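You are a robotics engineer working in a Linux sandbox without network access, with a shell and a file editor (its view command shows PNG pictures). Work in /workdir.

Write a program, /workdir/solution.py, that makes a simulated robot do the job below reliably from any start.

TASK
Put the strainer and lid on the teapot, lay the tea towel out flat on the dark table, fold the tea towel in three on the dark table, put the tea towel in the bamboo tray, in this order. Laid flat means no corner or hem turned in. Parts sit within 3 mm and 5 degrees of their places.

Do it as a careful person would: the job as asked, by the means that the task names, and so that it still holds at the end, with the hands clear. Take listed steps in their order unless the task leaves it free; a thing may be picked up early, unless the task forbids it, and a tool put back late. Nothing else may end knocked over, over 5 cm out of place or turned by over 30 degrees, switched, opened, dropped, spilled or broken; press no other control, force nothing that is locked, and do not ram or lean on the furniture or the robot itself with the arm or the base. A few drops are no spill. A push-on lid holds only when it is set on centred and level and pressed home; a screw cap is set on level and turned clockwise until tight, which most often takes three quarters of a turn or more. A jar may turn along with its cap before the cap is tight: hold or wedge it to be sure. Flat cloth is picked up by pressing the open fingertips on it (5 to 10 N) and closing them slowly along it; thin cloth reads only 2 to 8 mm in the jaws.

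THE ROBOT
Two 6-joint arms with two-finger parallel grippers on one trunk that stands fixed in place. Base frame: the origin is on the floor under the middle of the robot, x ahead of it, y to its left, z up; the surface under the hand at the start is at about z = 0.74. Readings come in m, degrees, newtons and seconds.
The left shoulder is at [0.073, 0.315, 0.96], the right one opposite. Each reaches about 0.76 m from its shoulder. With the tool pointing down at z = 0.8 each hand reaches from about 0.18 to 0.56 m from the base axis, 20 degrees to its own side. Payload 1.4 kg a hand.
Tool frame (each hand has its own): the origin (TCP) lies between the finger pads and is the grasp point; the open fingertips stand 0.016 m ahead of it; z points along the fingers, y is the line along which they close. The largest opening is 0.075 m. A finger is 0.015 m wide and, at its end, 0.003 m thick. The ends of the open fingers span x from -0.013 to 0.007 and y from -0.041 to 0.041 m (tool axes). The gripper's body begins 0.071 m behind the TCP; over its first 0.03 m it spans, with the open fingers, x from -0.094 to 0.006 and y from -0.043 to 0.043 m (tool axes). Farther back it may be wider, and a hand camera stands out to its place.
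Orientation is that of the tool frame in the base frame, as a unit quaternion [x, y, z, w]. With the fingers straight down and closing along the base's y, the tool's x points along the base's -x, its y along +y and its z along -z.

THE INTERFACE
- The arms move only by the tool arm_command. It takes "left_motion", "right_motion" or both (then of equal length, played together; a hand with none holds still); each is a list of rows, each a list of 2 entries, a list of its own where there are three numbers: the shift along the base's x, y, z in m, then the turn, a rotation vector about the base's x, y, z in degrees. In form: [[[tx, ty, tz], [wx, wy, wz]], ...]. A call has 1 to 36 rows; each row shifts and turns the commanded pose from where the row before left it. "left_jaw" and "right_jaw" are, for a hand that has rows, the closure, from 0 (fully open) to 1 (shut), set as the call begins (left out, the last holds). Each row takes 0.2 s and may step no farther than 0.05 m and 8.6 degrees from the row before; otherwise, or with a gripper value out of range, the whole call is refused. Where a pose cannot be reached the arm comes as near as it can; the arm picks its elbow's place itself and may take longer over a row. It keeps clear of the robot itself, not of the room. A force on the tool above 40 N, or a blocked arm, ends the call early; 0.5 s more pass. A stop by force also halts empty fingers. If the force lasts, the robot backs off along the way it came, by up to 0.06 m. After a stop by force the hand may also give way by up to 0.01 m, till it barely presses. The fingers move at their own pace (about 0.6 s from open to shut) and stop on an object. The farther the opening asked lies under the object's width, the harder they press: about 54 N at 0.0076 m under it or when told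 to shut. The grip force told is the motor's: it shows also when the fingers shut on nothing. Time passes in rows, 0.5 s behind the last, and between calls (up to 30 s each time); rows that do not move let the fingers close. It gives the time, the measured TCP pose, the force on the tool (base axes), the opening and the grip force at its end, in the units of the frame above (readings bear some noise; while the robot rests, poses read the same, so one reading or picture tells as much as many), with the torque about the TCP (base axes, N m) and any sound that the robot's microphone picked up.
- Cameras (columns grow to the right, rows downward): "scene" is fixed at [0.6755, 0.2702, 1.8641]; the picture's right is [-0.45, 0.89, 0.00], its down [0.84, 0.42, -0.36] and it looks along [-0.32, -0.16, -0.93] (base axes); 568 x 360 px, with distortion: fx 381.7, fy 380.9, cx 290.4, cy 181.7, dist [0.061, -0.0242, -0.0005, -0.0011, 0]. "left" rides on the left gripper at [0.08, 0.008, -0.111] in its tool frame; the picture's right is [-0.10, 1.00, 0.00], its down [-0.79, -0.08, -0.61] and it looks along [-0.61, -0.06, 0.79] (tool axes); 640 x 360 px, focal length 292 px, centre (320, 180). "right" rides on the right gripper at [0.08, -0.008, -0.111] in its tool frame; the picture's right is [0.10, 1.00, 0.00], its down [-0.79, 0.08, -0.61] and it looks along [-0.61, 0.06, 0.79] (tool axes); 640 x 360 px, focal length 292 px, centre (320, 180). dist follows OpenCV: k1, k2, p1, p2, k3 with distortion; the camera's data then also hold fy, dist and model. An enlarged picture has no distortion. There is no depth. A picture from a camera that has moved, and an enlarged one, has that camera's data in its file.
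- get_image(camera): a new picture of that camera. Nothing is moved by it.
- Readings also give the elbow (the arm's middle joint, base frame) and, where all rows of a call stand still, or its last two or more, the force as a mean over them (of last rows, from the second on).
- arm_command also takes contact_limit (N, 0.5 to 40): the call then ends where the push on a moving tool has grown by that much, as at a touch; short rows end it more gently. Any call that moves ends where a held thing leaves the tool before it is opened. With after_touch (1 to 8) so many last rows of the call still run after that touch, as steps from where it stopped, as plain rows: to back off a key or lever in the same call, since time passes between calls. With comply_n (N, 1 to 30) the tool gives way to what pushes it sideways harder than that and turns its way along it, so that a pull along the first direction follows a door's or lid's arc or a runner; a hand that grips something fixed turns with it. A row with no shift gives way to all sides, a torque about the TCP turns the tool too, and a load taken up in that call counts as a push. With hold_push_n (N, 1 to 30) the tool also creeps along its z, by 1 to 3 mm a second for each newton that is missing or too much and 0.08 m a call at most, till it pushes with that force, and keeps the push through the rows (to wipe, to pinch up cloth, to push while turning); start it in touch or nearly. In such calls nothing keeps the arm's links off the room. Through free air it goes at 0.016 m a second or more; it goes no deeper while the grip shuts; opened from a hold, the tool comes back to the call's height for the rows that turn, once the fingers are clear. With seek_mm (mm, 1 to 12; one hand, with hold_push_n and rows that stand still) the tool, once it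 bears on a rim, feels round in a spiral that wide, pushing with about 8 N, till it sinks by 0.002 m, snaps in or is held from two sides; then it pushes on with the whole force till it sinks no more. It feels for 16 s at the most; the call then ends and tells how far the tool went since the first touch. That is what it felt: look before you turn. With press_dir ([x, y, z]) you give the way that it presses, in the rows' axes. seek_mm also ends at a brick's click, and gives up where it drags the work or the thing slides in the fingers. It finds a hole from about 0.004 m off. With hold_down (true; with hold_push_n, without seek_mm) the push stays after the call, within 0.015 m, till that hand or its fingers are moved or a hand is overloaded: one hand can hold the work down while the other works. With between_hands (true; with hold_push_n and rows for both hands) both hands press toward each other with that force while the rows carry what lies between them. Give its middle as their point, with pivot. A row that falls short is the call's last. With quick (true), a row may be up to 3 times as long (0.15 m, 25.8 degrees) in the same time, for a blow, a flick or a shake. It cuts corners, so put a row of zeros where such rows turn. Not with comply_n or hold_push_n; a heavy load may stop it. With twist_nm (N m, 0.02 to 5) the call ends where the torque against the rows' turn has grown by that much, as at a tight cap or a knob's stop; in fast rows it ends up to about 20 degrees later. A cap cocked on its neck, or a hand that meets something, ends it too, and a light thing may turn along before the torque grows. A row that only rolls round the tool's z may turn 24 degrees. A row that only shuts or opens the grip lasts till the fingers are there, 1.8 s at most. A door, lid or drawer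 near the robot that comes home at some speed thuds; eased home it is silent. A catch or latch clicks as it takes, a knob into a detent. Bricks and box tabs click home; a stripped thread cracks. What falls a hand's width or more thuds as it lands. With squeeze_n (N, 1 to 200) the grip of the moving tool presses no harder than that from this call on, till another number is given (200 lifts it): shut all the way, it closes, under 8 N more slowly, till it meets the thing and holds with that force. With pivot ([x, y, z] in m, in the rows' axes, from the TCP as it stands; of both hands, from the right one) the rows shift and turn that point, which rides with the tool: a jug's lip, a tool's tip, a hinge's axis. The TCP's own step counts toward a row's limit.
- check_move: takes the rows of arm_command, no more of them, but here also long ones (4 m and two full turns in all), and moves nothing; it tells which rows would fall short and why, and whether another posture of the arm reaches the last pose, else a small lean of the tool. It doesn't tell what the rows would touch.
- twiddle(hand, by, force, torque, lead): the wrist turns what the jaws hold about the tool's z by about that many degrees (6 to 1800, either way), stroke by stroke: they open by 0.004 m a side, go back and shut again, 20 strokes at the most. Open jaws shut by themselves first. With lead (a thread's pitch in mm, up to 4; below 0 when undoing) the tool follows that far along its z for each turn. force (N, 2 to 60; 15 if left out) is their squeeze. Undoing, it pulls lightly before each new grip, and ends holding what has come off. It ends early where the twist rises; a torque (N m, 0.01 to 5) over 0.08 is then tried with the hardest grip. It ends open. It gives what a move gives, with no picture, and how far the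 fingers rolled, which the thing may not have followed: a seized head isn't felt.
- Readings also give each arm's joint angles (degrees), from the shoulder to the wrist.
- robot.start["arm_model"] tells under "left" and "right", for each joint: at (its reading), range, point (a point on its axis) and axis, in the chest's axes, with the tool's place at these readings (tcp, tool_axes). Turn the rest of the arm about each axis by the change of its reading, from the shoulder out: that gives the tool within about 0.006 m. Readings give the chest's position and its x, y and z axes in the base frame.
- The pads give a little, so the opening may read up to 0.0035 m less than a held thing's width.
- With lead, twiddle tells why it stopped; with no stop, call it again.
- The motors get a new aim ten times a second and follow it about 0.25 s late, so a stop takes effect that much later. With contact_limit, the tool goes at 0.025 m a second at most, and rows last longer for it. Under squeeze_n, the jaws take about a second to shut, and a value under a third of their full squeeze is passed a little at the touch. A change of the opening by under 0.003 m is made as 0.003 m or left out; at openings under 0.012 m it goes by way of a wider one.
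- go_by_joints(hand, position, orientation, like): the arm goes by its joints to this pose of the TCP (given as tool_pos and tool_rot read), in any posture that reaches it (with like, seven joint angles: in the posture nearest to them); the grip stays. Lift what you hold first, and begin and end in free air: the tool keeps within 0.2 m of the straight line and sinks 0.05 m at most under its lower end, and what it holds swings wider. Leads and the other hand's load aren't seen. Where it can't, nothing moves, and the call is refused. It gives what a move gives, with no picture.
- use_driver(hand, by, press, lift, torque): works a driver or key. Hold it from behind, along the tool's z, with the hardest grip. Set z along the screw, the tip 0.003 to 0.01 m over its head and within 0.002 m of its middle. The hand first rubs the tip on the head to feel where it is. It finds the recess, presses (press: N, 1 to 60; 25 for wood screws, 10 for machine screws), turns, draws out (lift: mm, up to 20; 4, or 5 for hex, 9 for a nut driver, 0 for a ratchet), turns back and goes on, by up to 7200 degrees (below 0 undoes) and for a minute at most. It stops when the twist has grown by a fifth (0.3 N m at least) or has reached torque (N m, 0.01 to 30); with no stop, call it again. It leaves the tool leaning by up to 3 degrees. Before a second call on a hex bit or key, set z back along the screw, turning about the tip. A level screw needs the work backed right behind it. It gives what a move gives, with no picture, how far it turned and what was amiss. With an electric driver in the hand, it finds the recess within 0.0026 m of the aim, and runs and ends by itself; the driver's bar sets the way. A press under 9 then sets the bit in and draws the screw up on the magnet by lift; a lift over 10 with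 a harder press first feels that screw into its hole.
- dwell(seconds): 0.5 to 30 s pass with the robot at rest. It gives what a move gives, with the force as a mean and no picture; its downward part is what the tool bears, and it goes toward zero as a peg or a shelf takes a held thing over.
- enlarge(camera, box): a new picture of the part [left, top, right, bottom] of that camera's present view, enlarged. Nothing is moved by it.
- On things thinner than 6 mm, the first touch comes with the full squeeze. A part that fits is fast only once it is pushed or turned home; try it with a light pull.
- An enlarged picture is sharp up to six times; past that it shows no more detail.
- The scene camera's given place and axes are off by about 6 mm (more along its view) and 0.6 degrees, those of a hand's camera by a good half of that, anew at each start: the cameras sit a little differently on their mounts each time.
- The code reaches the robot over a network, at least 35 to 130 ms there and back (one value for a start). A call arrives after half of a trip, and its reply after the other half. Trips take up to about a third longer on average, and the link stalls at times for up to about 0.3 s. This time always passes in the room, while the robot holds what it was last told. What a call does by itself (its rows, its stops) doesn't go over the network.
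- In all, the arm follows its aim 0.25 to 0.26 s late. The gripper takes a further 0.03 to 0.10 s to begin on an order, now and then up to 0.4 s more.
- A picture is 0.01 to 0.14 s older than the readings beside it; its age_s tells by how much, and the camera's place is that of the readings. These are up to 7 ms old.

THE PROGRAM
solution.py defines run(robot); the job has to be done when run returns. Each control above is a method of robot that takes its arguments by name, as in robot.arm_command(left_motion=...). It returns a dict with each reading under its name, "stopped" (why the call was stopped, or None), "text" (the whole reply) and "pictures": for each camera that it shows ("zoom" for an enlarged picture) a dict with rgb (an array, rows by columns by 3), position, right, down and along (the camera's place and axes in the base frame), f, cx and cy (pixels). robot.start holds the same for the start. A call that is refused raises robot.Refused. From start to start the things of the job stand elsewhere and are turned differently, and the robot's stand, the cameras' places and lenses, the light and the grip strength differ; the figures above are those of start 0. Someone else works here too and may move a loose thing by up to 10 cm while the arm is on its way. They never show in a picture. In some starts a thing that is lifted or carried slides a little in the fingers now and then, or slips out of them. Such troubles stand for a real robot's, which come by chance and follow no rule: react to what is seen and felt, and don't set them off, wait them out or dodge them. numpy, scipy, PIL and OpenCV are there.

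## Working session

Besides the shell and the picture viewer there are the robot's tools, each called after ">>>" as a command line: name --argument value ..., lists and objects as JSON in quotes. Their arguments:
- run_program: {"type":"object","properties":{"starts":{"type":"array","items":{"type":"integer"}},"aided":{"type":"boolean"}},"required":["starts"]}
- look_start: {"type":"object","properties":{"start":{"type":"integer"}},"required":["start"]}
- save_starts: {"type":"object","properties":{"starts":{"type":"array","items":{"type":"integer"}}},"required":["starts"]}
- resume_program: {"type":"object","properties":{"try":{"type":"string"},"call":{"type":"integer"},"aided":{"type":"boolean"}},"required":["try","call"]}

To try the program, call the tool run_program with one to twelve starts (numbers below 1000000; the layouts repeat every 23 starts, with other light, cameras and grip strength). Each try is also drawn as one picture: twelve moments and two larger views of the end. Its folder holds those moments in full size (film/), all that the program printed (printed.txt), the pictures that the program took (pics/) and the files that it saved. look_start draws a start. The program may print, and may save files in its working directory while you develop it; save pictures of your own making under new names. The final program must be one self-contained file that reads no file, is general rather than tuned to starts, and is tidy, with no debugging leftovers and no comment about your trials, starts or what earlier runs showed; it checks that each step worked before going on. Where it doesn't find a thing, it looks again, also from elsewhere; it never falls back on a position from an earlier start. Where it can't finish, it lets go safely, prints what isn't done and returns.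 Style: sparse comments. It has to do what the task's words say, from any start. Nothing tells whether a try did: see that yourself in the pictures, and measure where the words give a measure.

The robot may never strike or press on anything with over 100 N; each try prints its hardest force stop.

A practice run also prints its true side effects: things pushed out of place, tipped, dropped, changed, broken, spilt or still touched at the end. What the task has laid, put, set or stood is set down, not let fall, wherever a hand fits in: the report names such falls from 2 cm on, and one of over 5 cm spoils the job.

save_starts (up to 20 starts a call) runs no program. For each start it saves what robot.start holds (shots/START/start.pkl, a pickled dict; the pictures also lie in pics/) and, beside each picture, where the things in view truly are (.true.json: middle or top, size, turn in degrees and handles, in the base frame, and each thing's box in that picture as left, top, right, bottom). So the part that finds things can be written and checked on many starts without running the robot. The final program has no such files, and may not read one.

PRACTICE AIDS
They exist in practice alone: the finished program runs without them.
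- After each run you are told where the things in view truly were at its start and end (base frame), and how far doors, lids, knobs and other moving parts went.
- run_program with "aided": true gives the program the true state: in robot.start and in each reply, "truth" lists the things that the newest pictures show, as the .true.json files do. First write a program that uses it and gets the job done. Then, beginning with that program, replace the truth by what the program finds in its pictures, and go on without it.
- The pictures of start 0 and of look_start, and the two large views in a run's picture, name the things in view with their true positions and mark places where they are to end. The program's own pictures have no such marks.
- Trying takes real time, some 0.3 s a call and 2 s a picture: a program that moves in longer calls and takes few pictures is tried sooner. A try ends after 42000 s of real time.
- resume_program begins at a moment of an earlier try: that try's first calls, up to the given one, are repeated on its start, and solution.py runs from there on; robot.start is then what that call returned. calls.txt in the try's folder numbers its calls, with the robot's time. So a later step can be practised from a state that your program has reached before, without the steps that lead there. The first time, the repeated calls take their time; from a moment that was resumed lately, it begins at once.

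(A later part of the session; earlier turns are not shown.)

```bash
cd /workdir; cat src/f_towel.py
```

```text
class Towel:
    """Spreads, folds and stows the towel."""

    STEPS = "lay the tea towel out flat", "fold the tea towel in three", "put the tea towel in the tray"
    HOVER = TABLE + 0.12
    RUN = 0.44
    THIRD = 0.133
    # Ways to pinch: how far in, the angle between the fingers' line and the way in, and the closure to begin with.
    FLAT = (0.015, 90, 0.5), (0.017, 65, 0.5), (0.014, 45, 0.5), (0.017, 90, 0.3)
    BUNCHED = (0.015, 90, 0.5), (0.027, 90, 0.4), (0.012, 0, 0.5), (0.02, 60, 0.3)
    LAYERED = (0.026, 90, 0), (0.026, 0, 0), (0.026, 90, 0), (0.026, 0, 0)

    def __init__(self, rig, room, planner):
        self.rig, self.room, self.planner = rig, room, planner
        self.grips, self.corners, self.missed, self.done = {}, {}, [], []
        self.stage, self.luck = 0, np.random.default_rng(1)

    def find(self):
        """The towel as it lies, with the hands out of the way; it looks again with them elsewhere."""
        for way in range(3):
            self.planner.park(way=way)
            if shape := self.look():
                return shape
        raise Failure("the tea towel is not to be seen")

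    def look(self):
        whole = self.rig.look("scene")
        if not self.grips:
            self.room.survey(whole)
        grid = Grid([0.05, -0.9], [0.95, 0.9], 0.004)
        blue = whole.sample(Colours(whole.rgb, 0.6).blue.astype(np.float32), grid.points()) > 0.5
        parts = blobs(morph(morph(blue, cv2.MORPH_CLOSE, 5), cv2.MORPH_OPEN, 2), 200)
        if not parts:
            return None
        cells = grid.place(np.argwhere(morph(parts[0], cv2.MORPH_DILATE, 10)))
        view = self.rig.close_up("scene", np.c_[cells, np.full(len(cells), TABLE)])
        shape = Shape(view, Grid(cells.min(0), cells.max(0), 0.001))
        return shape if shape.area > 0.005 else None

    def ways(self, pick, hand):
        """Ways for a hand to pinch its corner: a place, the line along which the fingers close, and their closure."""
        c = pick[hand]
        side = np.sign(left_of(c.inward) @ (pick[OTHER[hand]].tip - c.tip)) if len(pick) == 2 else 1
        return [(c.tip + inset * c.inward, heading(bearing(c.inward) + side * angle), closure)
                for inset, angle, closure in (self.FLAT if c.flat else self.BUNCHED)]

    def press(self, spots, rots, force):
        """Sets open fingertips on the cloth and leans on them; returns the hands that got there."""
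        rig = self.rig

        def pose(h, z):
            floor = TABLE + 0.006 * (self.room.off_tray(spots[h][0]) < 0)
            return at(spots[h][0], floor + z) - TIP * rots[h][:, 2], rots[h]

        def pressed(h):
            pos, rot = pose(h, -0.006)
            return pos - rig.arms[h].give(pos, rot, force * UP), rot

        rig.move({h: [pose(h, 0.022)] for h in spots}, step=0.04, jaws={h: spot[2] for h, spot in spots.items()})
        rig.settle(spots)
        hands = [h for h in spots if norm(rig.tip(h)[:2] - spots[h][0]) < 0.015]
        if hands and rig.move({h: [pose(h, 0), pressed(h)] for h in hands}, step=0.008) and len(hands) == 2:
            for h in hands:
                rig.move({h: [pressed(h)]}, step=0.008)
        return hands

    def pinch(self, pick, ways=None, slack=30.0, least=(0.00135, 0.0008), force=6):
        """Pinches the cloth up at each hand's corner, trying its ways in turn; lets go if one hand has no luck."""
        rig, spots, down = self.rig, {}, False
        self.corners, rounds = pick, list(zip(*(ways or self.ways(pick, h) for h in pick)))
        for tries in rounds:
            hands = [h for h in pick if h not in self.grips]
            spots.update({h: way for h, way in zip(pick, tries) if h in hands})
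            rots, cost = self.planner.grips(spots, slack)
            if cost > 12:
                continue
            if down:
                rig.move({h: [(rig.pos(h) + 0.015 * UP, rig.rot(h))] for h in hands}, step=0.04)
            elif self.planner.travel({h: (at(spots[h][0], self.HOVER), rots[h]) for h in hands}, jaws={h: spots[h][2] for h in hands}):
                for h in hands:
                    rig.sight(h)
            else:
                break
            down = True
            if hands := self.press({h: spots[h] for h in hands}, rots, force):
                rig.jaws(dict.fromkeys(hands, 1), rows=2)
            self.grips.update({h: rots[h] for h in hands if rig.width(h) >= least[tries is rounds[-1]]})
            if len(self.grips) == len(pick):
                self.missed = []
                return True
        self.missed += [c.tip for h, c in pick.items() if h not in self.grips]
        if down:
            self.grips = rots
            self.release()
        return False

    def holds(self):
        return all(self.rig.width(h) > 0.0005 for h in self.grips)

    def release(self, closure=0.3):
        hands, self.grips = list(self.grips), {}
        self.rig.jaws(dict.fromkeys(hands, closure))
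        self.rig.settle(hands)
        self.rig.shift({h: 0.02 * UP - 0.035 * self.rig.rot(h)[:, 2] for h in hands}, step=0.025)

    def carry(self, tips, ends, **options):
        """Takes the held cloth along a path, going on after a stop unless it has slipped."""
        for _ in range(3):
            stopped = self.planner.follow(tips, ends, **options)
            if not self.holds():
                raise Mishap
            gaps = np.max([norm(np.array(points) - self.rig.tip(h)) for h, points in tips.items()], 0)
            if not stopped or gaps[-1] < 0.02:
                return
            tips = {h: points[min(gaps.argmin() + 1, len(points) - 1):] for h, points in tips.items()}
        if gaps[-1] > 0.05:
            raise Mishap

    def put_down(self):
        """Lays down whatever is still held, trailing it out if it hangs from one of two hands."""
        rig = self.rig
        lost = [h for h in self.grips if rig.width(h) <= 0.0005]
        self.grips = {h: rot for h, rot in self.grips.items() if h not in lost}
        if lost:
            self.planner.park(lost)
        if lost and self.grips:
            with contextlib.suppress(Mishap):
                self.trail_out(*self.grips)
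        if self.grips and self.holds():
            spots = self.plot(list(self.grips), 0.2 * (len(self.grips) - 1), 0.2, 0.2, 0.1, range(-90, 91, 30))[0]
            self.planner.follow({h: [at(p, max(rig.tip(h)[2], TABLE + 0.1)), at(p, TABLE + 0.02)] for h, p in spots.items()}, self.grips)
        if self.grips:
            self.release()

    def stretch(self):
        """Draws the hands apart until the cloth is taut, eases off, and returns its span."""
        rig = self.rig
        rig.settle()
        while self.holds():
            line = rig.tip("left") - rig.tip("right")
            lag = (rig.aim["left"][0] - rig.aim["right"][0] - rig.reading("left")[0] + rig.reading("right")[0]) @ unit(line)
            if lag > 0.026:
                by = unit(line) * (lag - 0.004) / 2
                rig.shift({"left": -by, "right": by})
                rig.settle()
            if lag > 0.026 or norm(line) > 0.42 or rig.shift({h: SIDE[h] * 0.018 * unit(line) for h in HANDS}):
                return norm(rig.tip("left") - rig.tip("right"))
        raise Mishap

    def reach(self, hand, spot, most=0.52):
        radius = norm(spot - self.rig.arms[hand].base)
        return (over(radius, most, 0.06) + over(radius, most - 0.2, 0.5) + over(-radius, -0.25, 0.06)
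                + over(-spot[..., 0], -0.275, 0.025))

    def access(self, hand, spot, most=0.52):
        """The cost of pinching or letting go at a place; far out the hand leans, and needs room behind it."""
        room, out = self.room, spot - self.rig.arms[hand].base
        behind = spot - unit(out) * np.interp(norm(out), [0.42, 0.56], [0, 0.12])[..., None]
        crowding = over(-room.off_things(spot), -0.07, 0.04) + np.minimum(over(-room.off_things(behind), -0.05, 0.022), 1.5)
        return (self.reach(hand, spot, most) + crowding
                + over(-abs(room.off_tray(spot)), -0.03, 0.025) + over(-room.on_table(spot), -0.02, 0.012))

    def strain(self, pick):
        """The cost of the hands' turns for a pick, in the easier of two ways."""
        return min(self.planner.grips({h: self.ways(pick, h)[k] for h in pick})[1] + k for k in (0, 2))

    def plot(self, hands, span, run, width, border, angles, extra=None, judge=None, taper=0.0, most=0.52):
        """The best place to lay hanging cloth: the hands' last places, and the way in which it trails."""
        room = self.room
        x, y, angle = np.meshgrid(room.near + np.arange(0.025, 0.56, 0.015), np.arange(-0.6, 0.61, 0.015), list(angles))
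        middle, trail = np.c_[x.ravel(), y.ravel()], heading(angle.ravel())
        across = left_of(trail) * np.sign(trail[:, :1])
        spots = {h: middle + SIDE[h] * span / 2 * across for h in hands}
        cost = sum(self.access(h, p, most) + self.reach(h, p + trail * run, 0.7) for h, p in spots.items())
        for spot, radius, _ in room.solids():
            a, b = dot(spot - middle, trail), dot(spot - middle, across)
            gap = np.hypot(np.maximum(abs(a - run / 2) - run / 2, 0), np.maximum(abs(b) - width / 2, 0)) - radius
            cost = cost + over(-gap, -0.04, 0.025)
        keep = np.argsort(cost)[:8000]
        spots, trail = {h: p[keep] for h, p in spots.items()}, trail[keep]
        cover = [(a * run, b * (width - 2 * a * taper)) for a in np.linspace(0, 1, 9) for b in np.linspace(-0.5, 0.5, 5)]
        cloth = middle[keep, None] + np.array(cover) @ np.stack([trail, across[keep]], 1)
        cost = cost[keep] + over(-room.on_table(cloth).min(1), -border, 0.015) + (extra(spots, trail, room.off_tray(cloth)) if extra else 0)
        least = np.inf
        for k in np.argsort(cost)[np.arange(24) ** 2 // 2]:
            place = {h: p[k] for h, p in spots.items()}, trail[k]
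            if cost[k] < least and (total := cost[k] + (judge(*place) if judge else 0)) < least:
                least, best = total, place
        self.cost = least
        return best

    def flat_plot(self, span):
        """The place for laying the towel flat, away from the robot, by a short hem."""
        def extra(spots, trail, tray):
            return ((1 + trail[:, 0]) / 0.04 + over(-tray.min(1), -0.035, 0.02)
                    + sum(self.reach(h, p + self.RUN * trail) + 0.5 * self.access(h, p + 0.39 * trail) for h, p in spots.items()))

        def judge(spots, trail):
            return self.headroom(spots, trail)[0] + self.fit(spots, trail, self.RUN, 0.425)

        return self.plot(HANDS, span, 0.4, 0.3, 0.025, range(156, 205, 4), extra, judge, most=0.7)

    def fit(self, spots, trail, along, height):
        """The cost of holding a short hem at a point over the trail."""
        tips = {h: at(p + along * trail, TABLE + height) for h, p in spots.items()}
        return sum(self.planner.choices(h, tips[h], tool(bearing(-trail) + SIDE[h] * 45, 20), tips[OTHER[h]])[2].min() for h in HANDS)

    def headroom(self, spots, trail):
        """The cost of letting go of a short hem at the far places, and the lowest height at which the hands fit in."""
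        return min((self.fit(spots, trail, 0, z) + 70 * (z - 0.04), z) for z in (0.04, 0.055, 0.07))

    def interim_plot(self, span, run, border, angles, hems, taper=0.0):
        """A place where short hems, given by their ends along and across the trail, are easy to take next."""
        def picks(spots, trail, hem):
            middle, across = (spots["left"] + spots["right"]) / 2, unit(spots["left"] - spots["right"])
            a, b = (middle + p * trail + q * across for p, q in hem)
            along = unit(b - a)
            square = left_of(along) * np.sign(dot(left_of(along), middle + trail * run / 2 - a))[..., None]
            return [{h: Corner(a, unit(square + along), 1, True), OTHER[h]: Corner(b, unit(square - along), 1, True)} for h in HANDS]

        def burden(pick):
            return sum(self.access(h, c.tip) + over(-self.planner.off_arm(h, c.tip, pick[OTHER[h]].tip), -0.23, 0.03)
                       for h, c in pick.items())

        def extra(spots, trail, tray):
            costs = [np.min([burden(pick) for pick in picks(spots, trail, hem)], 0) for hem in hems]
            return np.min(costs, 0) + 0.3 * np.minimum(np.max(costs, 0), 6) + (tray < 0).mean(1)

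        def judge(spots, trail):
            return self.strain(min((pick for hem in hems for pick in picks(spots, trail, hem)), key=burden))

        return self.plot(HANDS, span, run, span + 0.03, border, angles, extra, judge, taper)

    def turned(self, inward):
        """The hands' turns that keep each pinch as it was made when the way into the cloth changes."""
        return {h: turn([0, 0, bearing(inward[h]) - bearing(self.corners[h].inward)]) @ rot for h, rot in self.grips.items()}

    def sweep(self, spots, trail, way, ends, **options):
        """Carries the cloth through points given by distance along the trail and height."""
        self.carry({h: [at(p + trail * a, TABLE + z) for a, z in way] for h, p in spots.items()}, ends, **options)

    def lay(self, spots, trail, length, drag, ends, floor=0.0):
        """Lowers hanging cloth while drawing it along, and lets go."""
        self.sweep(spots, trail, [(length + drag, length + 0.03 + floor)], ends)
        self.rig.call("dwell", seconds=0.8)
        way = np.array([(length + drag - 0.08, length - 0.03), (drag + 0.07, 0.07), (0.03, 0.04), (0, 0.008)])
        self.sweep(spots, trail, way + [0, floor], ends, step=0.04)
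        self.release()

    def hang(self, middle, trail, apart, ends):
        """Lifts the towel clear of the table between the hands, and returns its span."""
        across = left_of(trail) * np.sign(trail[0])
        self.carry({h: [at(self.rig.tip(h), TABLE + 0.1)] + [at(middle + SIDE[h] * apart / 2 * across, TABLE + z) for z in (0.36, 0.44)]
                    for h in HANDS}, ends, ease=3)
        return self.stretch()

    def lay_flat(self, span, ends):
        """Lays the towel, hanging near the robot by a short hem, out as far as it goes."""
        spots, trail = self.flat_plot(span)
        self.sweep(spots, trail, [(self.RUN, 0.425)], ends, ease=3)
        self.snap('hung')
        way = np.array([(0.91, 0.385), (0.63, 0.29), (0.31, 0.185), (0.11, 0.095), (0, self.headroom(spots, trail)[1])]) * [self.RUN, 1]
        self.sweep(spots, trail, way, ends, step=0.04, ease=3)
        self.snap('low')
        self.release()

    def lay_end(self, span):
        """Lays the hem that hangs free where both hands can take it from behind, and the rest in pleats."""
        spots, trail = self.interim_plot(span, 0.21, 0.025, range(-40, 41, 8), [((0.21, 0.145), (0.21, -0.145))])
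        ends = self.turned({h: trail - SIDE[h] * left_of(trail) for h in HANDS})
        wedge = sum(SIDE[h] for h, c in self.corners.items() if c.flat)
        slant = wedge and wedge * self.variant('slant', (0, 22))
        middle = (spots["left"] + spots["right"]) / 2

        def sweep(way, **options):
            self.carry({h: [at(middle + a * trail, TABLE + z + abs(np.sin(np.radians(s))) * span / 2)
                            + SIDE[h] * span / 2 * tilted(90 - s, bearing(trail) + 90) for a, z, s in way] for h in HANDS}, ends, **options)

        sweep([(0.31, 0.43, slant)], ease=5)
        self.snap('hung')
        sweep([(0.24, 0.37, slant), (0.09, 0.3, 0), (0, 0.26, 0), (0.01, 0.19, 0), (0.11, 0.11, 0), (0.06, 0.06, 0), (0, 0.02, 0)], step=0.04, ease=2)
        self.release()

    def trail_out(self, hand):
        """Hangs the towel by one corner and trails it out on the table."""
        def extra(spots, trail, tray):
            tail = spots[hand] + trail * 0.48
            return self.access(OTHER[hand], tail) + self.reach(hand, tail, 0.61) + 0.5 * (tray < 0).mean(1)

        spots, trail = self.plot([hand], 0, 0.5, 0.2, 0.05, -SIDE[hand] * np.arange(45, 136, 15), extra)
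        ends, tip = self.turned({hand: trail}), self.rig.tip(hand)
        start = spots[hand] + trail * 0.5
        self.carry({hand: [at(tip, max(tip[2], TABLE + 0.15)), at((tip[:2] + start) / 2, TABLE + 0.45)]}, ends)
        self.lay(spots, trail, 0.47, 0.03, ends)

    def spread(self, behind):
        """Hangs the towel between the two held corners, feels which they are, and lays it down."""
        apart = min(norm(self.corners["left"].tip - self.corners["right"].tip) - 0.05, 0.38)
        spots, trail = self.flat_plot(min(apart, 0.27))
        ends = self.turned({h: (trail if behind else -trail) + SIDE[h] * left_of(trail) for h in HANDS})
        ends = {h: turn(at(40 * behind * left_of(trail), 0)) @ rot for h, rot in ends.items()}
        along = self.RUN if behind and all(c.flat for c in self.corners.values()) else 0.33
        span = self.hang((spots["left"] + spots["right"]) / 2 + along * trail, trail, apart, ends)
        if span < 0.33 and behind:
            self.lay_flat(span, ends)
        elif span < 0.33:
            self.lay_end(span)
        elif span < 0.415:
            hems = [((0, s * span / 2), (0.27, s * span / 2)) for s in (1, -1)]
            spots, trail = self.interim_plot(span, 0.37, 0.06, range(-50, 51, 10), hems)
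            self.lay(spots, trail, 0.29, 0.08, self.turned({h: trail - SIDE[h] * left_of(trail) for h in HANDS}), 0.025)
        else:
            hems = [((0, s * span / 2), (0.22, s * (span / 2 - 0.15))) for s in (1, -1)]
            spots, trail = self.interim_plot(span, 0.26, 0.015, range(140, 221, 10), hems, 0.15)
            self.lay(spots, trail, 0.23, 0.11, self.turned({h: SIDE[h] * left_of(trail) for h in HANDS}))

    def worth(self, shape, a, b):
        """How much hanging the towel between a left and a right corner should open it."""
        apart, trust = norm(a.tip - b.tip), a.trust * b.trust
        behind = shape.behind(a, b)
        astride = np.interp(min((behind > 0.02).sum(), (behind < -0.02).sum()) * shape.grid.cell ** 2, [0.0003, 0.0015], [0, 1])
        crumpled = np.interp(shape.area, [0.048, 0.058], [1, 0])
        if apart > 0.44:
            return trust * (0.2 + 0.5 * max(crumpled, astride * (shape.area < 0.09)))
        if apart > 0.33:
            return trust * (0.1 + 0.65 * max(crumpled, astride * (shape.area < 0.064)))
        if not (0.245 < apart < 0.32 and shape.hemmed(a, b)):
            short = np.interp(apart, [0.19, 0.245, 0.25], [0.4 * crumpled, crumpled, 1])
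            return 0.8 * trust * short * (1 - 0.7 * astride * (1 - crumpled)) * (0.5 if shape.area > 0.095 else 1)
        if a.flat and b.flat:
            return 3.0 if behind.mean() > 0 else 1.6
        if shape.area > 0.095:
            return 0.5
        return 1.3 * min(trust / 0.7, 1) * (1.2 if shape.on_top(a, b) else 0.6)

    def options(self, shape):
        """Corners for one hand or for both, with their worth."""
        corners = shape.corners()
        corners = [c._replace(trust=max(c.trust, 0.8)) if any(norm(c.tip - d.tip) > 0.44 for d in corners) else c for c in corners]
        if shape.area > 0.085:
            corners = [c for c in corners if c.trust > 0.6]
            corners += [c for c in shape.box_corners() if all(norm(c.tip - d.tip) > 0.03 for d in corners)]
        extent = norm(shape.hull - shape.middle).max()
        for h in HANDS:
            edge = shape.outline[self.access(h, shape.outline).argmin()]
            for c in corners + [Corner(edge, unit(shape.about(edge, 0.04).mean(0) - edge), 0, False)]:
                worth = 0.14 * c.trust + 0.18 * (norm(c.tip - shape.middle) / extent) ** 2
                yield worth * np.interp(shape.area, [0.035, 0.06], [1, 0.35]), {h: c}
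        for a, b in itertools.permutations(corners, 2):
            if shape.area > 0.027 and norm(a.tip - b.tip) > 0.19 and a.tip[1] > b.tip[1] - 0.08:
                yield self.worth(shape, a, b), {"left": a, "right": b}

    @staticmethod
    def kind(shape, pick):
        """One corner, or two that span a short hem (taken from before or behind), a long hem or a diagonal."""
        size = int(np.digitize(norm(np.ptp([c.tip for c in pick.values()], axis=0)), [0.1, 0.33, 0.44]))
        return size, size == 1 and bool(shape.behind(*pick.values()).mean() > 0)

    def choose(self, shape):
        """The most promising corners; a kind of step that was just repeated counts for less."""
        def merit(worth, pick):
            repeats = len(list(itertools.takewhile(self.kind(shape, pick).__eq__, self.done[::-1])))
            burden = sum(0.2 * self.access(h, c.tip + 0.015 * c.inward) + 0.7 * sum(norm(c.tip - p) < 0.04 for p in self.missed)
                         for h, c in pick.items())
            return np.log(worth + 1e-4) - 0.5 * repeats - burden + self.luck.normal(0, 0.07)

        options = sorted(((merit(*option), option[1]) for option in self.options(shape)), key=lambda o: -o[0])[:10]
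        return max(options, key=lambda o: o[0] - (self.strain(o[1]) / 8) ** 2)[1]

    def open_up(self, shape):
        pick = self.choose(shape)
        if self.pinch(pick):
            self.done.append(self.kind(shape, pick))
            self.spread(self.done[-1][1]) if len(pick) == 2 else self.trail_out(*pick)

    def fold(self, shape):
        """Lifts the near hem and lays the towel back and forth in three layers."""
        axis = shape.box()[1]
        corners = {h: Corner(tip, unit(axis - SIDE[h] * left_of(axis)), 1, True) for h, tip in shape.ends(-axis).items()}
        if not self.pinch(corners):
            return
        half = norm(corners["left"].tip - corners["right"].tip) / 2 - 0.014
        middle = (corners["left"].tip + corners["right"].tip) / 2 + 0.011 * axis
        middle = middle + axis * (max(self.room.near, 0.25) + 0.02 - middle[0])
        self.sweep({h: middle + SIDE[h] * half * left_of(axis) for h in HANDS}, axis, [(0.01, 0.06), (0, 0.245)], self.grips, step=0.035)
        shape = self.look()
        if shape is None:
            raise Mishap
        far = shape.ends(axis)
        across = unit(far["left"] - far["right"])
        if abs(norm(far["left"] - far["right"]) - 0.29) > 0.03:
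            raise Mishap
        hem = {h: (far["left"] + far["right"]) / 2 + SIDE[h] * half * across for h in HANDS}
        way = [(self.THIRD - 0.01, 0.255), (-0.02, 0.115), (0.02, 0.1), (self.THIRD - 0.04, 0.045), (self.THIRD - 0.011, 0.018)]
        self.sweep(hem, left_of(across), way, self.grips, step=0.03)
        self.release()

    def lies_ready(self, shape):
        """Whether flat cloth lies free on the table, with its near hem within reach of both hands."""
        room, axis = self.room, shape.box()[1]
        free = min(room.on_table(shape.hull).min(), room.off_tray(shape.outline).min(), room.off_things(shape.outline).min())
        return free > 0 and axis[0] > 0.9 and all(self.access(h, tip + 0.012 * axis) < 2.5 for h, tip in shape.ends(-axis).items())

    def folded(self, shape, fill=0.87):
        _, _, length, width = shape.box()
        return 0.265 < length < 0.325 and 0.122 < width < 0.168 and shape.area > fill * length * width

    def stowed(self, shape):
        return self.folded(shape, 0.8) and self.room.off_tray(shape.hull).max() < 0.002

    def stow(self, shape):
        """Hangs the folded towel by all layers of one end and lays it along the tray."""
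        middle, axis, length, _ = shape.box()
        axis = axis * np.sign(axis[1])
        end = Corner(middle - axis * length / 2, axis, 1, False)
        ways = self.variant('stow', (self.LAYERED, self.LAYERED[::-1], ((0.022, 90, 0.3),) + self.LAYERED))
        ways = [(end.tip + inset * axis, heading(bearing(axis) + angle), closure) for inset, angle, closure in ways]
        if not self.pinch({"right": end}, ways, 12, (0.0068, 0.0068), 9):
            return
        self.snap('pinched')
        centre, trail, _ = self.room.tray
        spots, ends = {"right": centre - 0.125 * trail}, self.turned({"right": trail})
        self.carry({"right": [at(end.tip + 0.035 * axis, TABLE + 0.1), at(end.tip + 0.075 * axis, TABLE + 0.32)]}, self.grips, step=0.035)
        self.sweep(spots, trail, [(0.34, 0.32)], ends)
        self.rig.call("dwell", seconds=0.8)
        self.snap('hung')
        self.sweep(spots, trail, [(0.34, 0.28), (0.24, 0.225), (0.12, 0.13), (0.04, 0.05), (0, 0.012)], ends, step=0.03)
        self.snap('low')
        if self.variant('smooth', (0, 1)):
            self.rig.shift({"right": -0.02 * UP}, step=0.01)
        self.release(0)

    def finish(self, seconds):
        """Does whichever step the towel's state calls for, until it lies folded in the tray."""
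        end, tried_fold = self.rig.state["t"] + seconds, False
        while self.rig.state["t"] < end:
            shape = self.find()
            try:
                if tried_fold and self.stowed(shape):
                    self.stage = 3
                    return
                if tried_fold and self.folded(shape):
                    self.stage = 2
                    self.stow(shape)
                elif tried_fold := shape.faults() == [] and self.lies_ready(shape):
                    self.stage = 1
                    self.fold(shape)
                else:
                    self.stage = 0
                    self.open_up(shape)
            except Mishap:
                self.put_down()
        raise Failure("the tea towel has taken too long")
```

```bash
cd /workdir; cat src/a_base.py src/c_rig.py src/z_run.py
```

```text
"""Closes the teapot, then spreads, folds and stows the tea towel."""
import collections
import contextlib
import copy
import itertools

import cv2
import numpy as np
from scipy import linalg, ndimage, optimize
from scipy.spatial.transform import Rotation, Slerp

HANDS = ("left", "right")
OTHER = {"left": "right", "right": "left"}
SIDE = {"left": 1, "right": -1}
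UP = np.array([0.0, 0.0, 1.0])
TIP = 0.016
TABLE = 0.74


class Failure(Exception):
    """A step can't be finished."""


class Mishap(Exception):
    """A move went wrong; the step can be tried again."""


def unit(v):
    v = np.asarray(v, float)
    return v / (np.linalg.norm(v, axis=-1, keepdims=True) + 1e-12)


def norm(v):
    return np.linalg.norm(v, axis=-1)


def dot(a, b):
    return (a * b).sum(-1)


def left_of(v):
    return np.stack([-v[..., 1], v[..., 0]], -1)


def at(xy, z):
    return np.array([xy[0], xy[1], z], float)


def heading(deg):
    return np.stack([np.cos(np.radians(deg)), np.sin(np.radians(deg))], -1)


def bearing(v):
    return float(np.degrees(np.arctan2(v[1], v[0])))


def over(value, limit, scale):
    """A cost that is zero up to the limit and one a scale beyond it."""
    return (np.maximum(0, (value - limit) / scale)) ** 2


def wrap(deg):
    return (deg + 180.0) % 360.0 - 180.0


def turn(rotvec_deg):
    return Rotation.from_rotvec(rotvec_deg, degrees=True).as_matrix()


def turn_of(matrix):
    return Rotation.from_matrix(matrix).as_rotvec(degrees=True)


def tool(yaw=0.0, lean=0.0, roll=0.0):
    """Fingers down, leaning toward the heading yaw, closing across it."""
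    return turn([0, 0, yaw]) @ turn([0, 180 - lean, 0]) @ turn([roll, 0, 0])


def tilted(tilt, yaw):
    return at(np.sin(np.radians(tilt)) * heading(yaw), np.cos(np.radians(tilt)))


class View:
    """A picture and the pinhole camera that took it."""

    def __init__(self, pic):
        self.rgb = np.ascontiguousarray(pic["rgb"], np.uint8)
        self.pos = np.array(pic["position"], float)
        u, _, vt = np.linalg.svd(np.column_stack([pic["right"], pic["down"], pic["along"]]))
        self.rot = u @ vt
        self.f = np.array([pic["f"], pic.get("fy", pic["f"])], float)
        self.c = np.array([pic["cx"], pic["cy"]], float) - 0.5
        if "dist" in pic:
            k = np.array([[self.f[0], 0, self.c[0]], [0, self.f[1], self.c[1]], [0, 0, 1]])
            self.rgb = cv2.undistort(self.rgb, k, np.array(pic["dist"], float))

    def pixel(self, p):
        q = (np.asarray(p, float) - self.pos) @ self.rot
        return q[..., :2] / np.maximum(q[..., 2:], 1e-3) * self.f + self.c

    def ray(self, px):
        q = (np.asarray(px, float) - self.c) / self.f
        return np.concatenate([q, np.ones_like(q[..., :1])], -1) @ self.rot.T

    def point(self, px, z):
        d = self.ray(px)
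        return self.pos + d * ((z - self.pos[2]) / np.minimum(d[..., 2], -1e-3))[..., None]

    def sample(self, image, points):
        px = self.pixel(points).astype(np.float32)
        return cv2.remap(image, px[..., 0], px[..., 1], cv2.INTER_LINEAR)

    def moved(self, error, pivot):
        """The same picture from a camera turned (degrees) about pivot and shifted (mm)."""
        view = copy.copy(self)
        r = turn(error[:3])
        view.rot, view.pos = r @ self.rot, pivot + r @ (self.pos - pivot) + error[3:] / 1000
        return view


class Grid:
    """A level raster on the table; rows run along x, columns along y."""

    def __init__(self, low, high, cell):
        self.low, self.cell = np.array(low, float), cell
        self.shape = tuple(np.round((np.array(high) - self.low) / cell).astype(int))

    def points(self, z=TABLE):
        xy = self.place(np.indices(self.shape).transpose(1, 2, 0))
        return np.dstack([xy, np.full(self.shape, z)])

    def place(self, index):
        return self.low + np.asarray(index) * self.cell

    def index(self, p):
        return (np.asarray(p)[..., :2] - self.low) / self.cell

    def read(self, image, p):
        u = self.index(p)
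        return ndimage.map_coordinates(image, [u[..., 0].ravel(), u[..., 1].ravel()], order=1).reshape(u.shape[:-1])


class Arm:
    """Closed-form kinematics, with the dimensions taken from the robot's arm model."""

    STIFFNESS = np.array([80, 80, 80, 20, 20, 20])

    def __init__(self, model, chest):
        p = np.array(model["point"]) + chest
        axis = np.array(model["axis"])
        axes = np.array(model["tool_axes"]).T
        self.base = p[0, :2]
        self.side = np.sign(axis[0, 2])
        self.shoulder = np.array([norm(p[1, :2] - p[0, :2]), p[1, 2]])
        self.upper, self.fore = norm(p[3] - p[1]), norm(p[4] - p[3])
        centre = p[5] + axis[5] * ((p[6] - p[5]) @ axis[5])
        self.link = norm(centre - p[4])
        self.wrist = axes.T @ (centre - np.array(model["tcp"]) - chest)
        bend = np.degrees(np.arccos(unit(p[3] - p[1]) @ unit(p[4] - p[3])))
        self.kink = model["at"][3] - bend
        self.range = np.array(model["range"])[[0, 1, 3, 4, 5, 6]]
        self.range[2, 0] = -180

    def solve(self, pos, rot):
        """For one pose or many: joint angles, the joints' axes and places, and the reach to spare."""
        x, y, z = np.moveaxis(rot, -1, 0)
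        w = pos + rot @ self.wrist
        out = unit((w - at(self.base, 0)) * [1, 1, 0])
        across = np.cross(UP, out)
        pitch = np.arctan2(dot(z, out), z[..., 2]) % (2 * np.pi)

        def pitched(angle):
            return np.sin(angle)[..., None] * out + np.cos(angle)[..., None] * UP

        shoulder = at(self.base, self.shoulder[1]) + out * self.shoulder[0]
        d = w - self.link * pitched(pitch) - shoulder
        c = np.clip((dot(d, d) - self.upper ** 2 - self.fore ** 2) / (2 * self.upper * self.fore), -1, 1)
        bend = np.arccos(c)
        lift = np.arctan2(dot(d, out), d[..., 2]) - np.arctan2(self.fore * np.sin(bend), self.upper + self.fore * c)
        hinge = pitched(pitch - np.pi / 2)
        q = np.degrees(np.stack([self.side * np.arctan2(out[..., 1], out[..., 0]), lift, bend, pitch - lift - bend,
                                 np.arccos(np.clip(-dot(z, across), -1, 1)),
                                 np.arctan2(dot(y, hinge), -dot(x, hinge))], -1))
        q[..., 2:4] += [self.kink, -self.kink]
        axes = np.stack([0 * z + UP, across, across, across, hinge, z], -2)
        foot = 0 * w + at(self.base, 0)
        places = np.stack([foot, shoulder, shoulder + self.upper * pitched(lift), shoulder + d, w, w], -2)
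        return q, axes, places, self.upper + self.fore - norm(d)

    def margin(self, pos, rot):
        """Joint angles, and the room to the nearest joint limit, full stretch or the trunk; 2 mm count as a degree."""
        q, axes, places, slack = self.solve(pos, rot)
        heel = places[..., 4, :] - 0.08 * axes[..., 4, :] + 0.03 * rot[..., 2]
        front = np.min([pos[..., 0] + 0.05, places[..., 4, 0], heel[..., 0] + 0.08], 0)
        slack = np.minimum(slack, 0.018 + front - np.interp(pos[..., 2], [0.8, 0.88], [0.282, 0.2]))
        return q, np.minimum(np.minimum(q - self.range[:, 0], self.range[:, 1] - q).min(-1), slack * 500)

    def give(self, pos, rot, force):
        """How far the soft joints let the fingertips yield to a force on them."""
        _, axes, places, _ = self.solve(pos, rot)
        lever = np.cross(axes, pos + TIP * rot[:, 2] - places)
        return lever.T @ (lever @ force / self.STIFFNESS)


class Rig:
    """The robot, with hand poses and hand pictures in the scene camera's frame."""

    FINGERTIPS = np.array([[0.0055, -0.0404, TIP], [0.0055, 0.0404, TIP]])
    ASIDE = (62, 0.27), (72, 0.36), (10, 0.23)

    def __init__(self, robot):
        self.robot = robot
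        self.state, self.latest = None, {}
        self.take_in(robot.start)
        chest = np.array(robot.start["chest position"])
        self.arms = {h: Arm(robot.start["arm_model"][h], chest) for h in HANDS}
        self.drift = {h: Drift(self.arms[h]) for h in HANDS}
        self.mount = {h: np.zeros(3) for h in HANDS}
        self.first = {name: (View(pic), self.latest.get(name)) for name, pic in robot.start["pictures"].items()}
        self.gains = {name: balance(view, name in HANDS) for name, (view, _) in self.first.items()}
        self.ground = Ground()
        self.aim = {h: self.reading(h) for h in HANDS}

    def take_in(self, reply):
        self.state = reply
        for h in HANDS:
            self.latest[h] = np.array(reply[h + "_tool_pos"]), Rotation.from_quat(reply[h + "_tool_rot"]).as_matrix()

    def call(self, name, **args):
        reply = getattr(self.robot, name)(**args)
        if "left_tool_pos" in reply:
            self.take_in(reply)
        return reply

    def reading(self, hand):
        return self.latest[hand]

    def pose(self, hand):
        pos, rot = self.reading(hand)
        error = self.drift[hand].predict(pos, rot)[0]
        return pos + error[3:] / 1000, turn(error[:3]) @ rot

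    def pos(self, hand):
        return self.pose(hand)[0]

    def tip(self, hand):
        pos, rot = self.pose(hand)
        return pos + TIP * rot[:, 2]

    def rot(self, hand):
        return self.pose(hand)[1]

    def as_read(self, hand, pos, rot):
        error = self.drift[hand].predict(pos, rot)[0]
        return pos - error[3:] / 1000, turn(-error[:3]) @ rot

    def force(self, hand):
        return np.array(self.state.get(hand + "_mean force") or self.state[hand + "_wrist_force"])

    def width(self, hand):
        return self.state[hand + "_gripper_width"]

    def picture(self, camera, box=None):
        if box is None:
            view = View(self.call("get_image", camera=camera)["pictures"][camera])
        else:
            view = View(self.call("enlarge", camera=camera, box=[int(round(b)) for b in box])["pictures"]["zoom"])
        view.rgb = np.clip(view.rgb * self.gains[camera] + 0.5, 0, 255).astype(np.uint8)
        if camera in HANDS:
            first, (pos, rot) = self.first[camera]
            change = view.rot @ first.rot.T
            self.latest[camera] = view.pos + change @ (pos - first.pos), change @ rot
            view.pos = view.pos + change @ rot @ self.mount[camera]
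        return view

    def placed(self, hand, view):
        pos, rot = self.reading(hand)
        return view.moved(self.drift[hand].predict(pos, rot)[0], pos)

    def look(self, camera, box=None):
        view = self.picture(camera, box)
        return self.placed(camera, view) if camera in HANDS else view

    def close_up(self, camera, points):
        """An enlarged picture that just holds the given points."""
        whole, then = self.first[camera]
        if camera in HANDS:
            pos, rot = self.pose(camera)
            points = then[0] + ((points - pos) @ rot - self.mount[camera]) @ then[1].T
        px = whole.pixel(points).reshape(-1, 2)
        size = np.array(whole.rgb.shape[1::-1])
        half = size / 2 * np.clip((np.ptp(px, axis=0) / size).max(), 1 / 6, 1)
        middle = np.clip((px.min(0) + px.max(0)) / 2, half, size - half)
        return self.look(camera, np.r_[middle - half, middle + half])

    def learn(self, hand, view, pos, rot):
        mean, spread = self.drift[hand].predict(pos, rot)
        if found := self.ground.locate(view, pos, mean, spread * 2):
            self.drift[hand].add(pos, rot, *found)

    def sight(self, hand):
        """A hand picture that also refines where the hand is."""
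        view = self.picture(hand)
        self.learn(hand, view, *self.reading(hand))
        return self.placed(hand, view)

    def fit_mount(self, hand, shots):
        tips = fingertips([view for view, _, _ in shots])
        if tips is None:
            return False
        view, pos, rot = shots[0]

        def residual(shift):
            return np.r_[(view.pixel(pos + (self.FINGERTIPS - shift / 1000) @ rot.T) - tips).ravel(), shift / 4]

        fit = optimize.least_squares(residual, np.zeros(3))
        if abs(fit.fun).max() > 3:
            return False
        self.mount[hand] = self.mount[hand] + fit.x / 1000
        for view, _, rot in shots:
            view.pos = view.pos + rot @ fit.x / 1000
        return True

    def settle(self, hands=HANDS):
        """For hands at rest in free air: the next move starts from where they have got to."""
        self.aim.update({h: self.reading(h) for h in hands})

    def send(self, rows, jaws=None, **options):
        """Plays rows of any number; returns why they were stopped, if they were."""
        count = len(next(iter(rows.values())))
        for first in range(0, count, 36):
            args = {h + "_motion": [[np.round(t, 5).tolist(), np.round(w, 3).tolist()]
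                                    for t, w in r[first:first + 36]] for h, r in rows.items()}
            args.update({h + "_jaw": float(j) for h, j in (jaws or {}).items()})
            reply = self.call("arm_command", **args, **options)
            stopped = reply["stopped"] or ("fell short" if "out of reach" in reply["text"] else None)
            if stopped:
                self.settle(rows)
                return stopped
            for h, r in rows.items():
                for t, w in r[first:first + 36]:
                    self.aim[h] = self.aim[h][0] + t, turn(w) @ self.aim[h][1]
        return None

    def move(self, paths, step=0.048, swing=8.4, ease=1, jaws=None, **options):
        """Takes each hand through its poses (position, rotation), the hands in step, gaining and losing speed over ease rows."""
        keys = {h: [self.aim[h]] + [self.as_read(h, *pose) for pose in path] for h, path in paths.items()}
        places = {h: np.array([pos for pos, _ in k]) for h, k in keys.items()}
        turns = {h: Rotation.from_matrix([rot for _, rot in k]) for h, k in keys.items()}
        legs = np.max([np.maximum(norm(np.diff(places[h], axis=0)) / step,
                                  np.degrees((turns[h][1:] * turns[h][:-1].inv()).magnitude()) / swing) for h in keys], 0)
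        clock = np.r_[0, np.cumsum(legs + 1e-6)]
        pace = np.cumsum(np.convolve(np.ones(int(np.ceil(clock[-1]))), np.ones(ease)))
        ticks = np.r_[0, pace / pace[-1] * clock[-1]]
        rows = {}
        for h in keys:
            spots = np.stack([np.interp(ticks, clock, c) for c in places[h].T], 1)
            rots = Slerp(clock, turns[h])(ticks)
            rows[h] = list(zip(np.diff(spots, axis=0), (rots[1:] * rots[:-1].inv()).as_rotvec(degrees=True)))
        return self.send(rows, jaws, **options)

    def shift(self, shifts, step=0.02, **options):
        n = max(1, int(np.ceil(max(norm(by) for by in shifts.values()) / step)))
        return self.send({h: [(np.array(by) / n, np.zeros(3))] * n for h, by in shifts.items()}, **options)

    def jaws(self, closure, rows=1, **options):
        return self.send({h: [(np.zeros(3), np.zeros(3))] * rows for h in closure}, closure, **options)

    def polar(self, hand, angle, radius, z, lean=0.0):
        """A pose by its bearing (outward is positive) and distance from the arm's foot."""
        yaw = angle if hand == "left" else -angle
        return at(self.arms[hand].base + radius * heading(yaw), z), tool(yaw, lean)

    def rise(self, way=0):
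        """Takes both hands aside, above anything on the table, to one of several places."""
        self.move({h: [self.polar(h, *self.ASIDE[way % 3], 0.98)] for h in HANDS})

    def calibrate(self):
        """Finds each hand camera's place from its fingertips, and each hand's from the table's grain."""
        for x in (0.35, 0.6):
            for y in (-0.35, 0.0, 0.35):
                self.ground.add(self.close_up("scene", Grid([x - 0.14, y - 0.18], [x + 0.28, y + 0.36], 0.02).points()[:15, :19]))
        shots = {h: [] for h in HANDS}
        for angle, radius, z in ((10, 0.3, 0.97), (-10, 0.36, 0.93), (-25, 0.42, 0.9)):
            self.move({h: [self.polar(h, angle, radius, z)] for h in HANDS}, jaws=dict.fromkeys(HANDS, 0))
            for h in HANDS:
                shots[h].append((self.picture(h), *self.reading(h)))
        for h in HANDS:
            self.fit_mount(h, shots[h])
            for shot in shots[h]:
                self.learn(h, *shot)


def look_round(rig, room):
    """Surveys the table, with the hands in other places until the teapot and the tray are both seen."""
    for way in range(6):
        rig.rise(way)
        room.survey(rig.look("scene"))
        if room.pot is not None and room.tray is not None:
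            return
    raise Failure("the teapot or the tray is not to be seen")


def run(robot):
    rig, room = Rig(robot), Room()
    planner = Planner(rig, room)
    teapot, towel = Teapot(rig, room, planner), Towel(rig, room, planner)
    try:
        look_round(rig, room)
        rig.calibrate()
        teapot.close()
        towel.finish(1800)
        if not teapot.still_closed():
            teapot.close()
            planner.park()
        print("Done: the teapot is closed and the folded tea towel lies in the tray.")
    except (Failure, Mishap, robot.Refused) as reason:
        with contextlib.suppress(Mishap, robot.Refused):
            teapot.put_down()
            towel.put_down()
        undone = [f"put the {part.name} on the teapot" for part in teapot.PARTS if part.name not in teapot.placed]
        print(f"Stopped: {str(reason) or 'a move went wrong'}. Not done:", "; ".join(undone + list(towel.STEPS[towel.stage:])))
```

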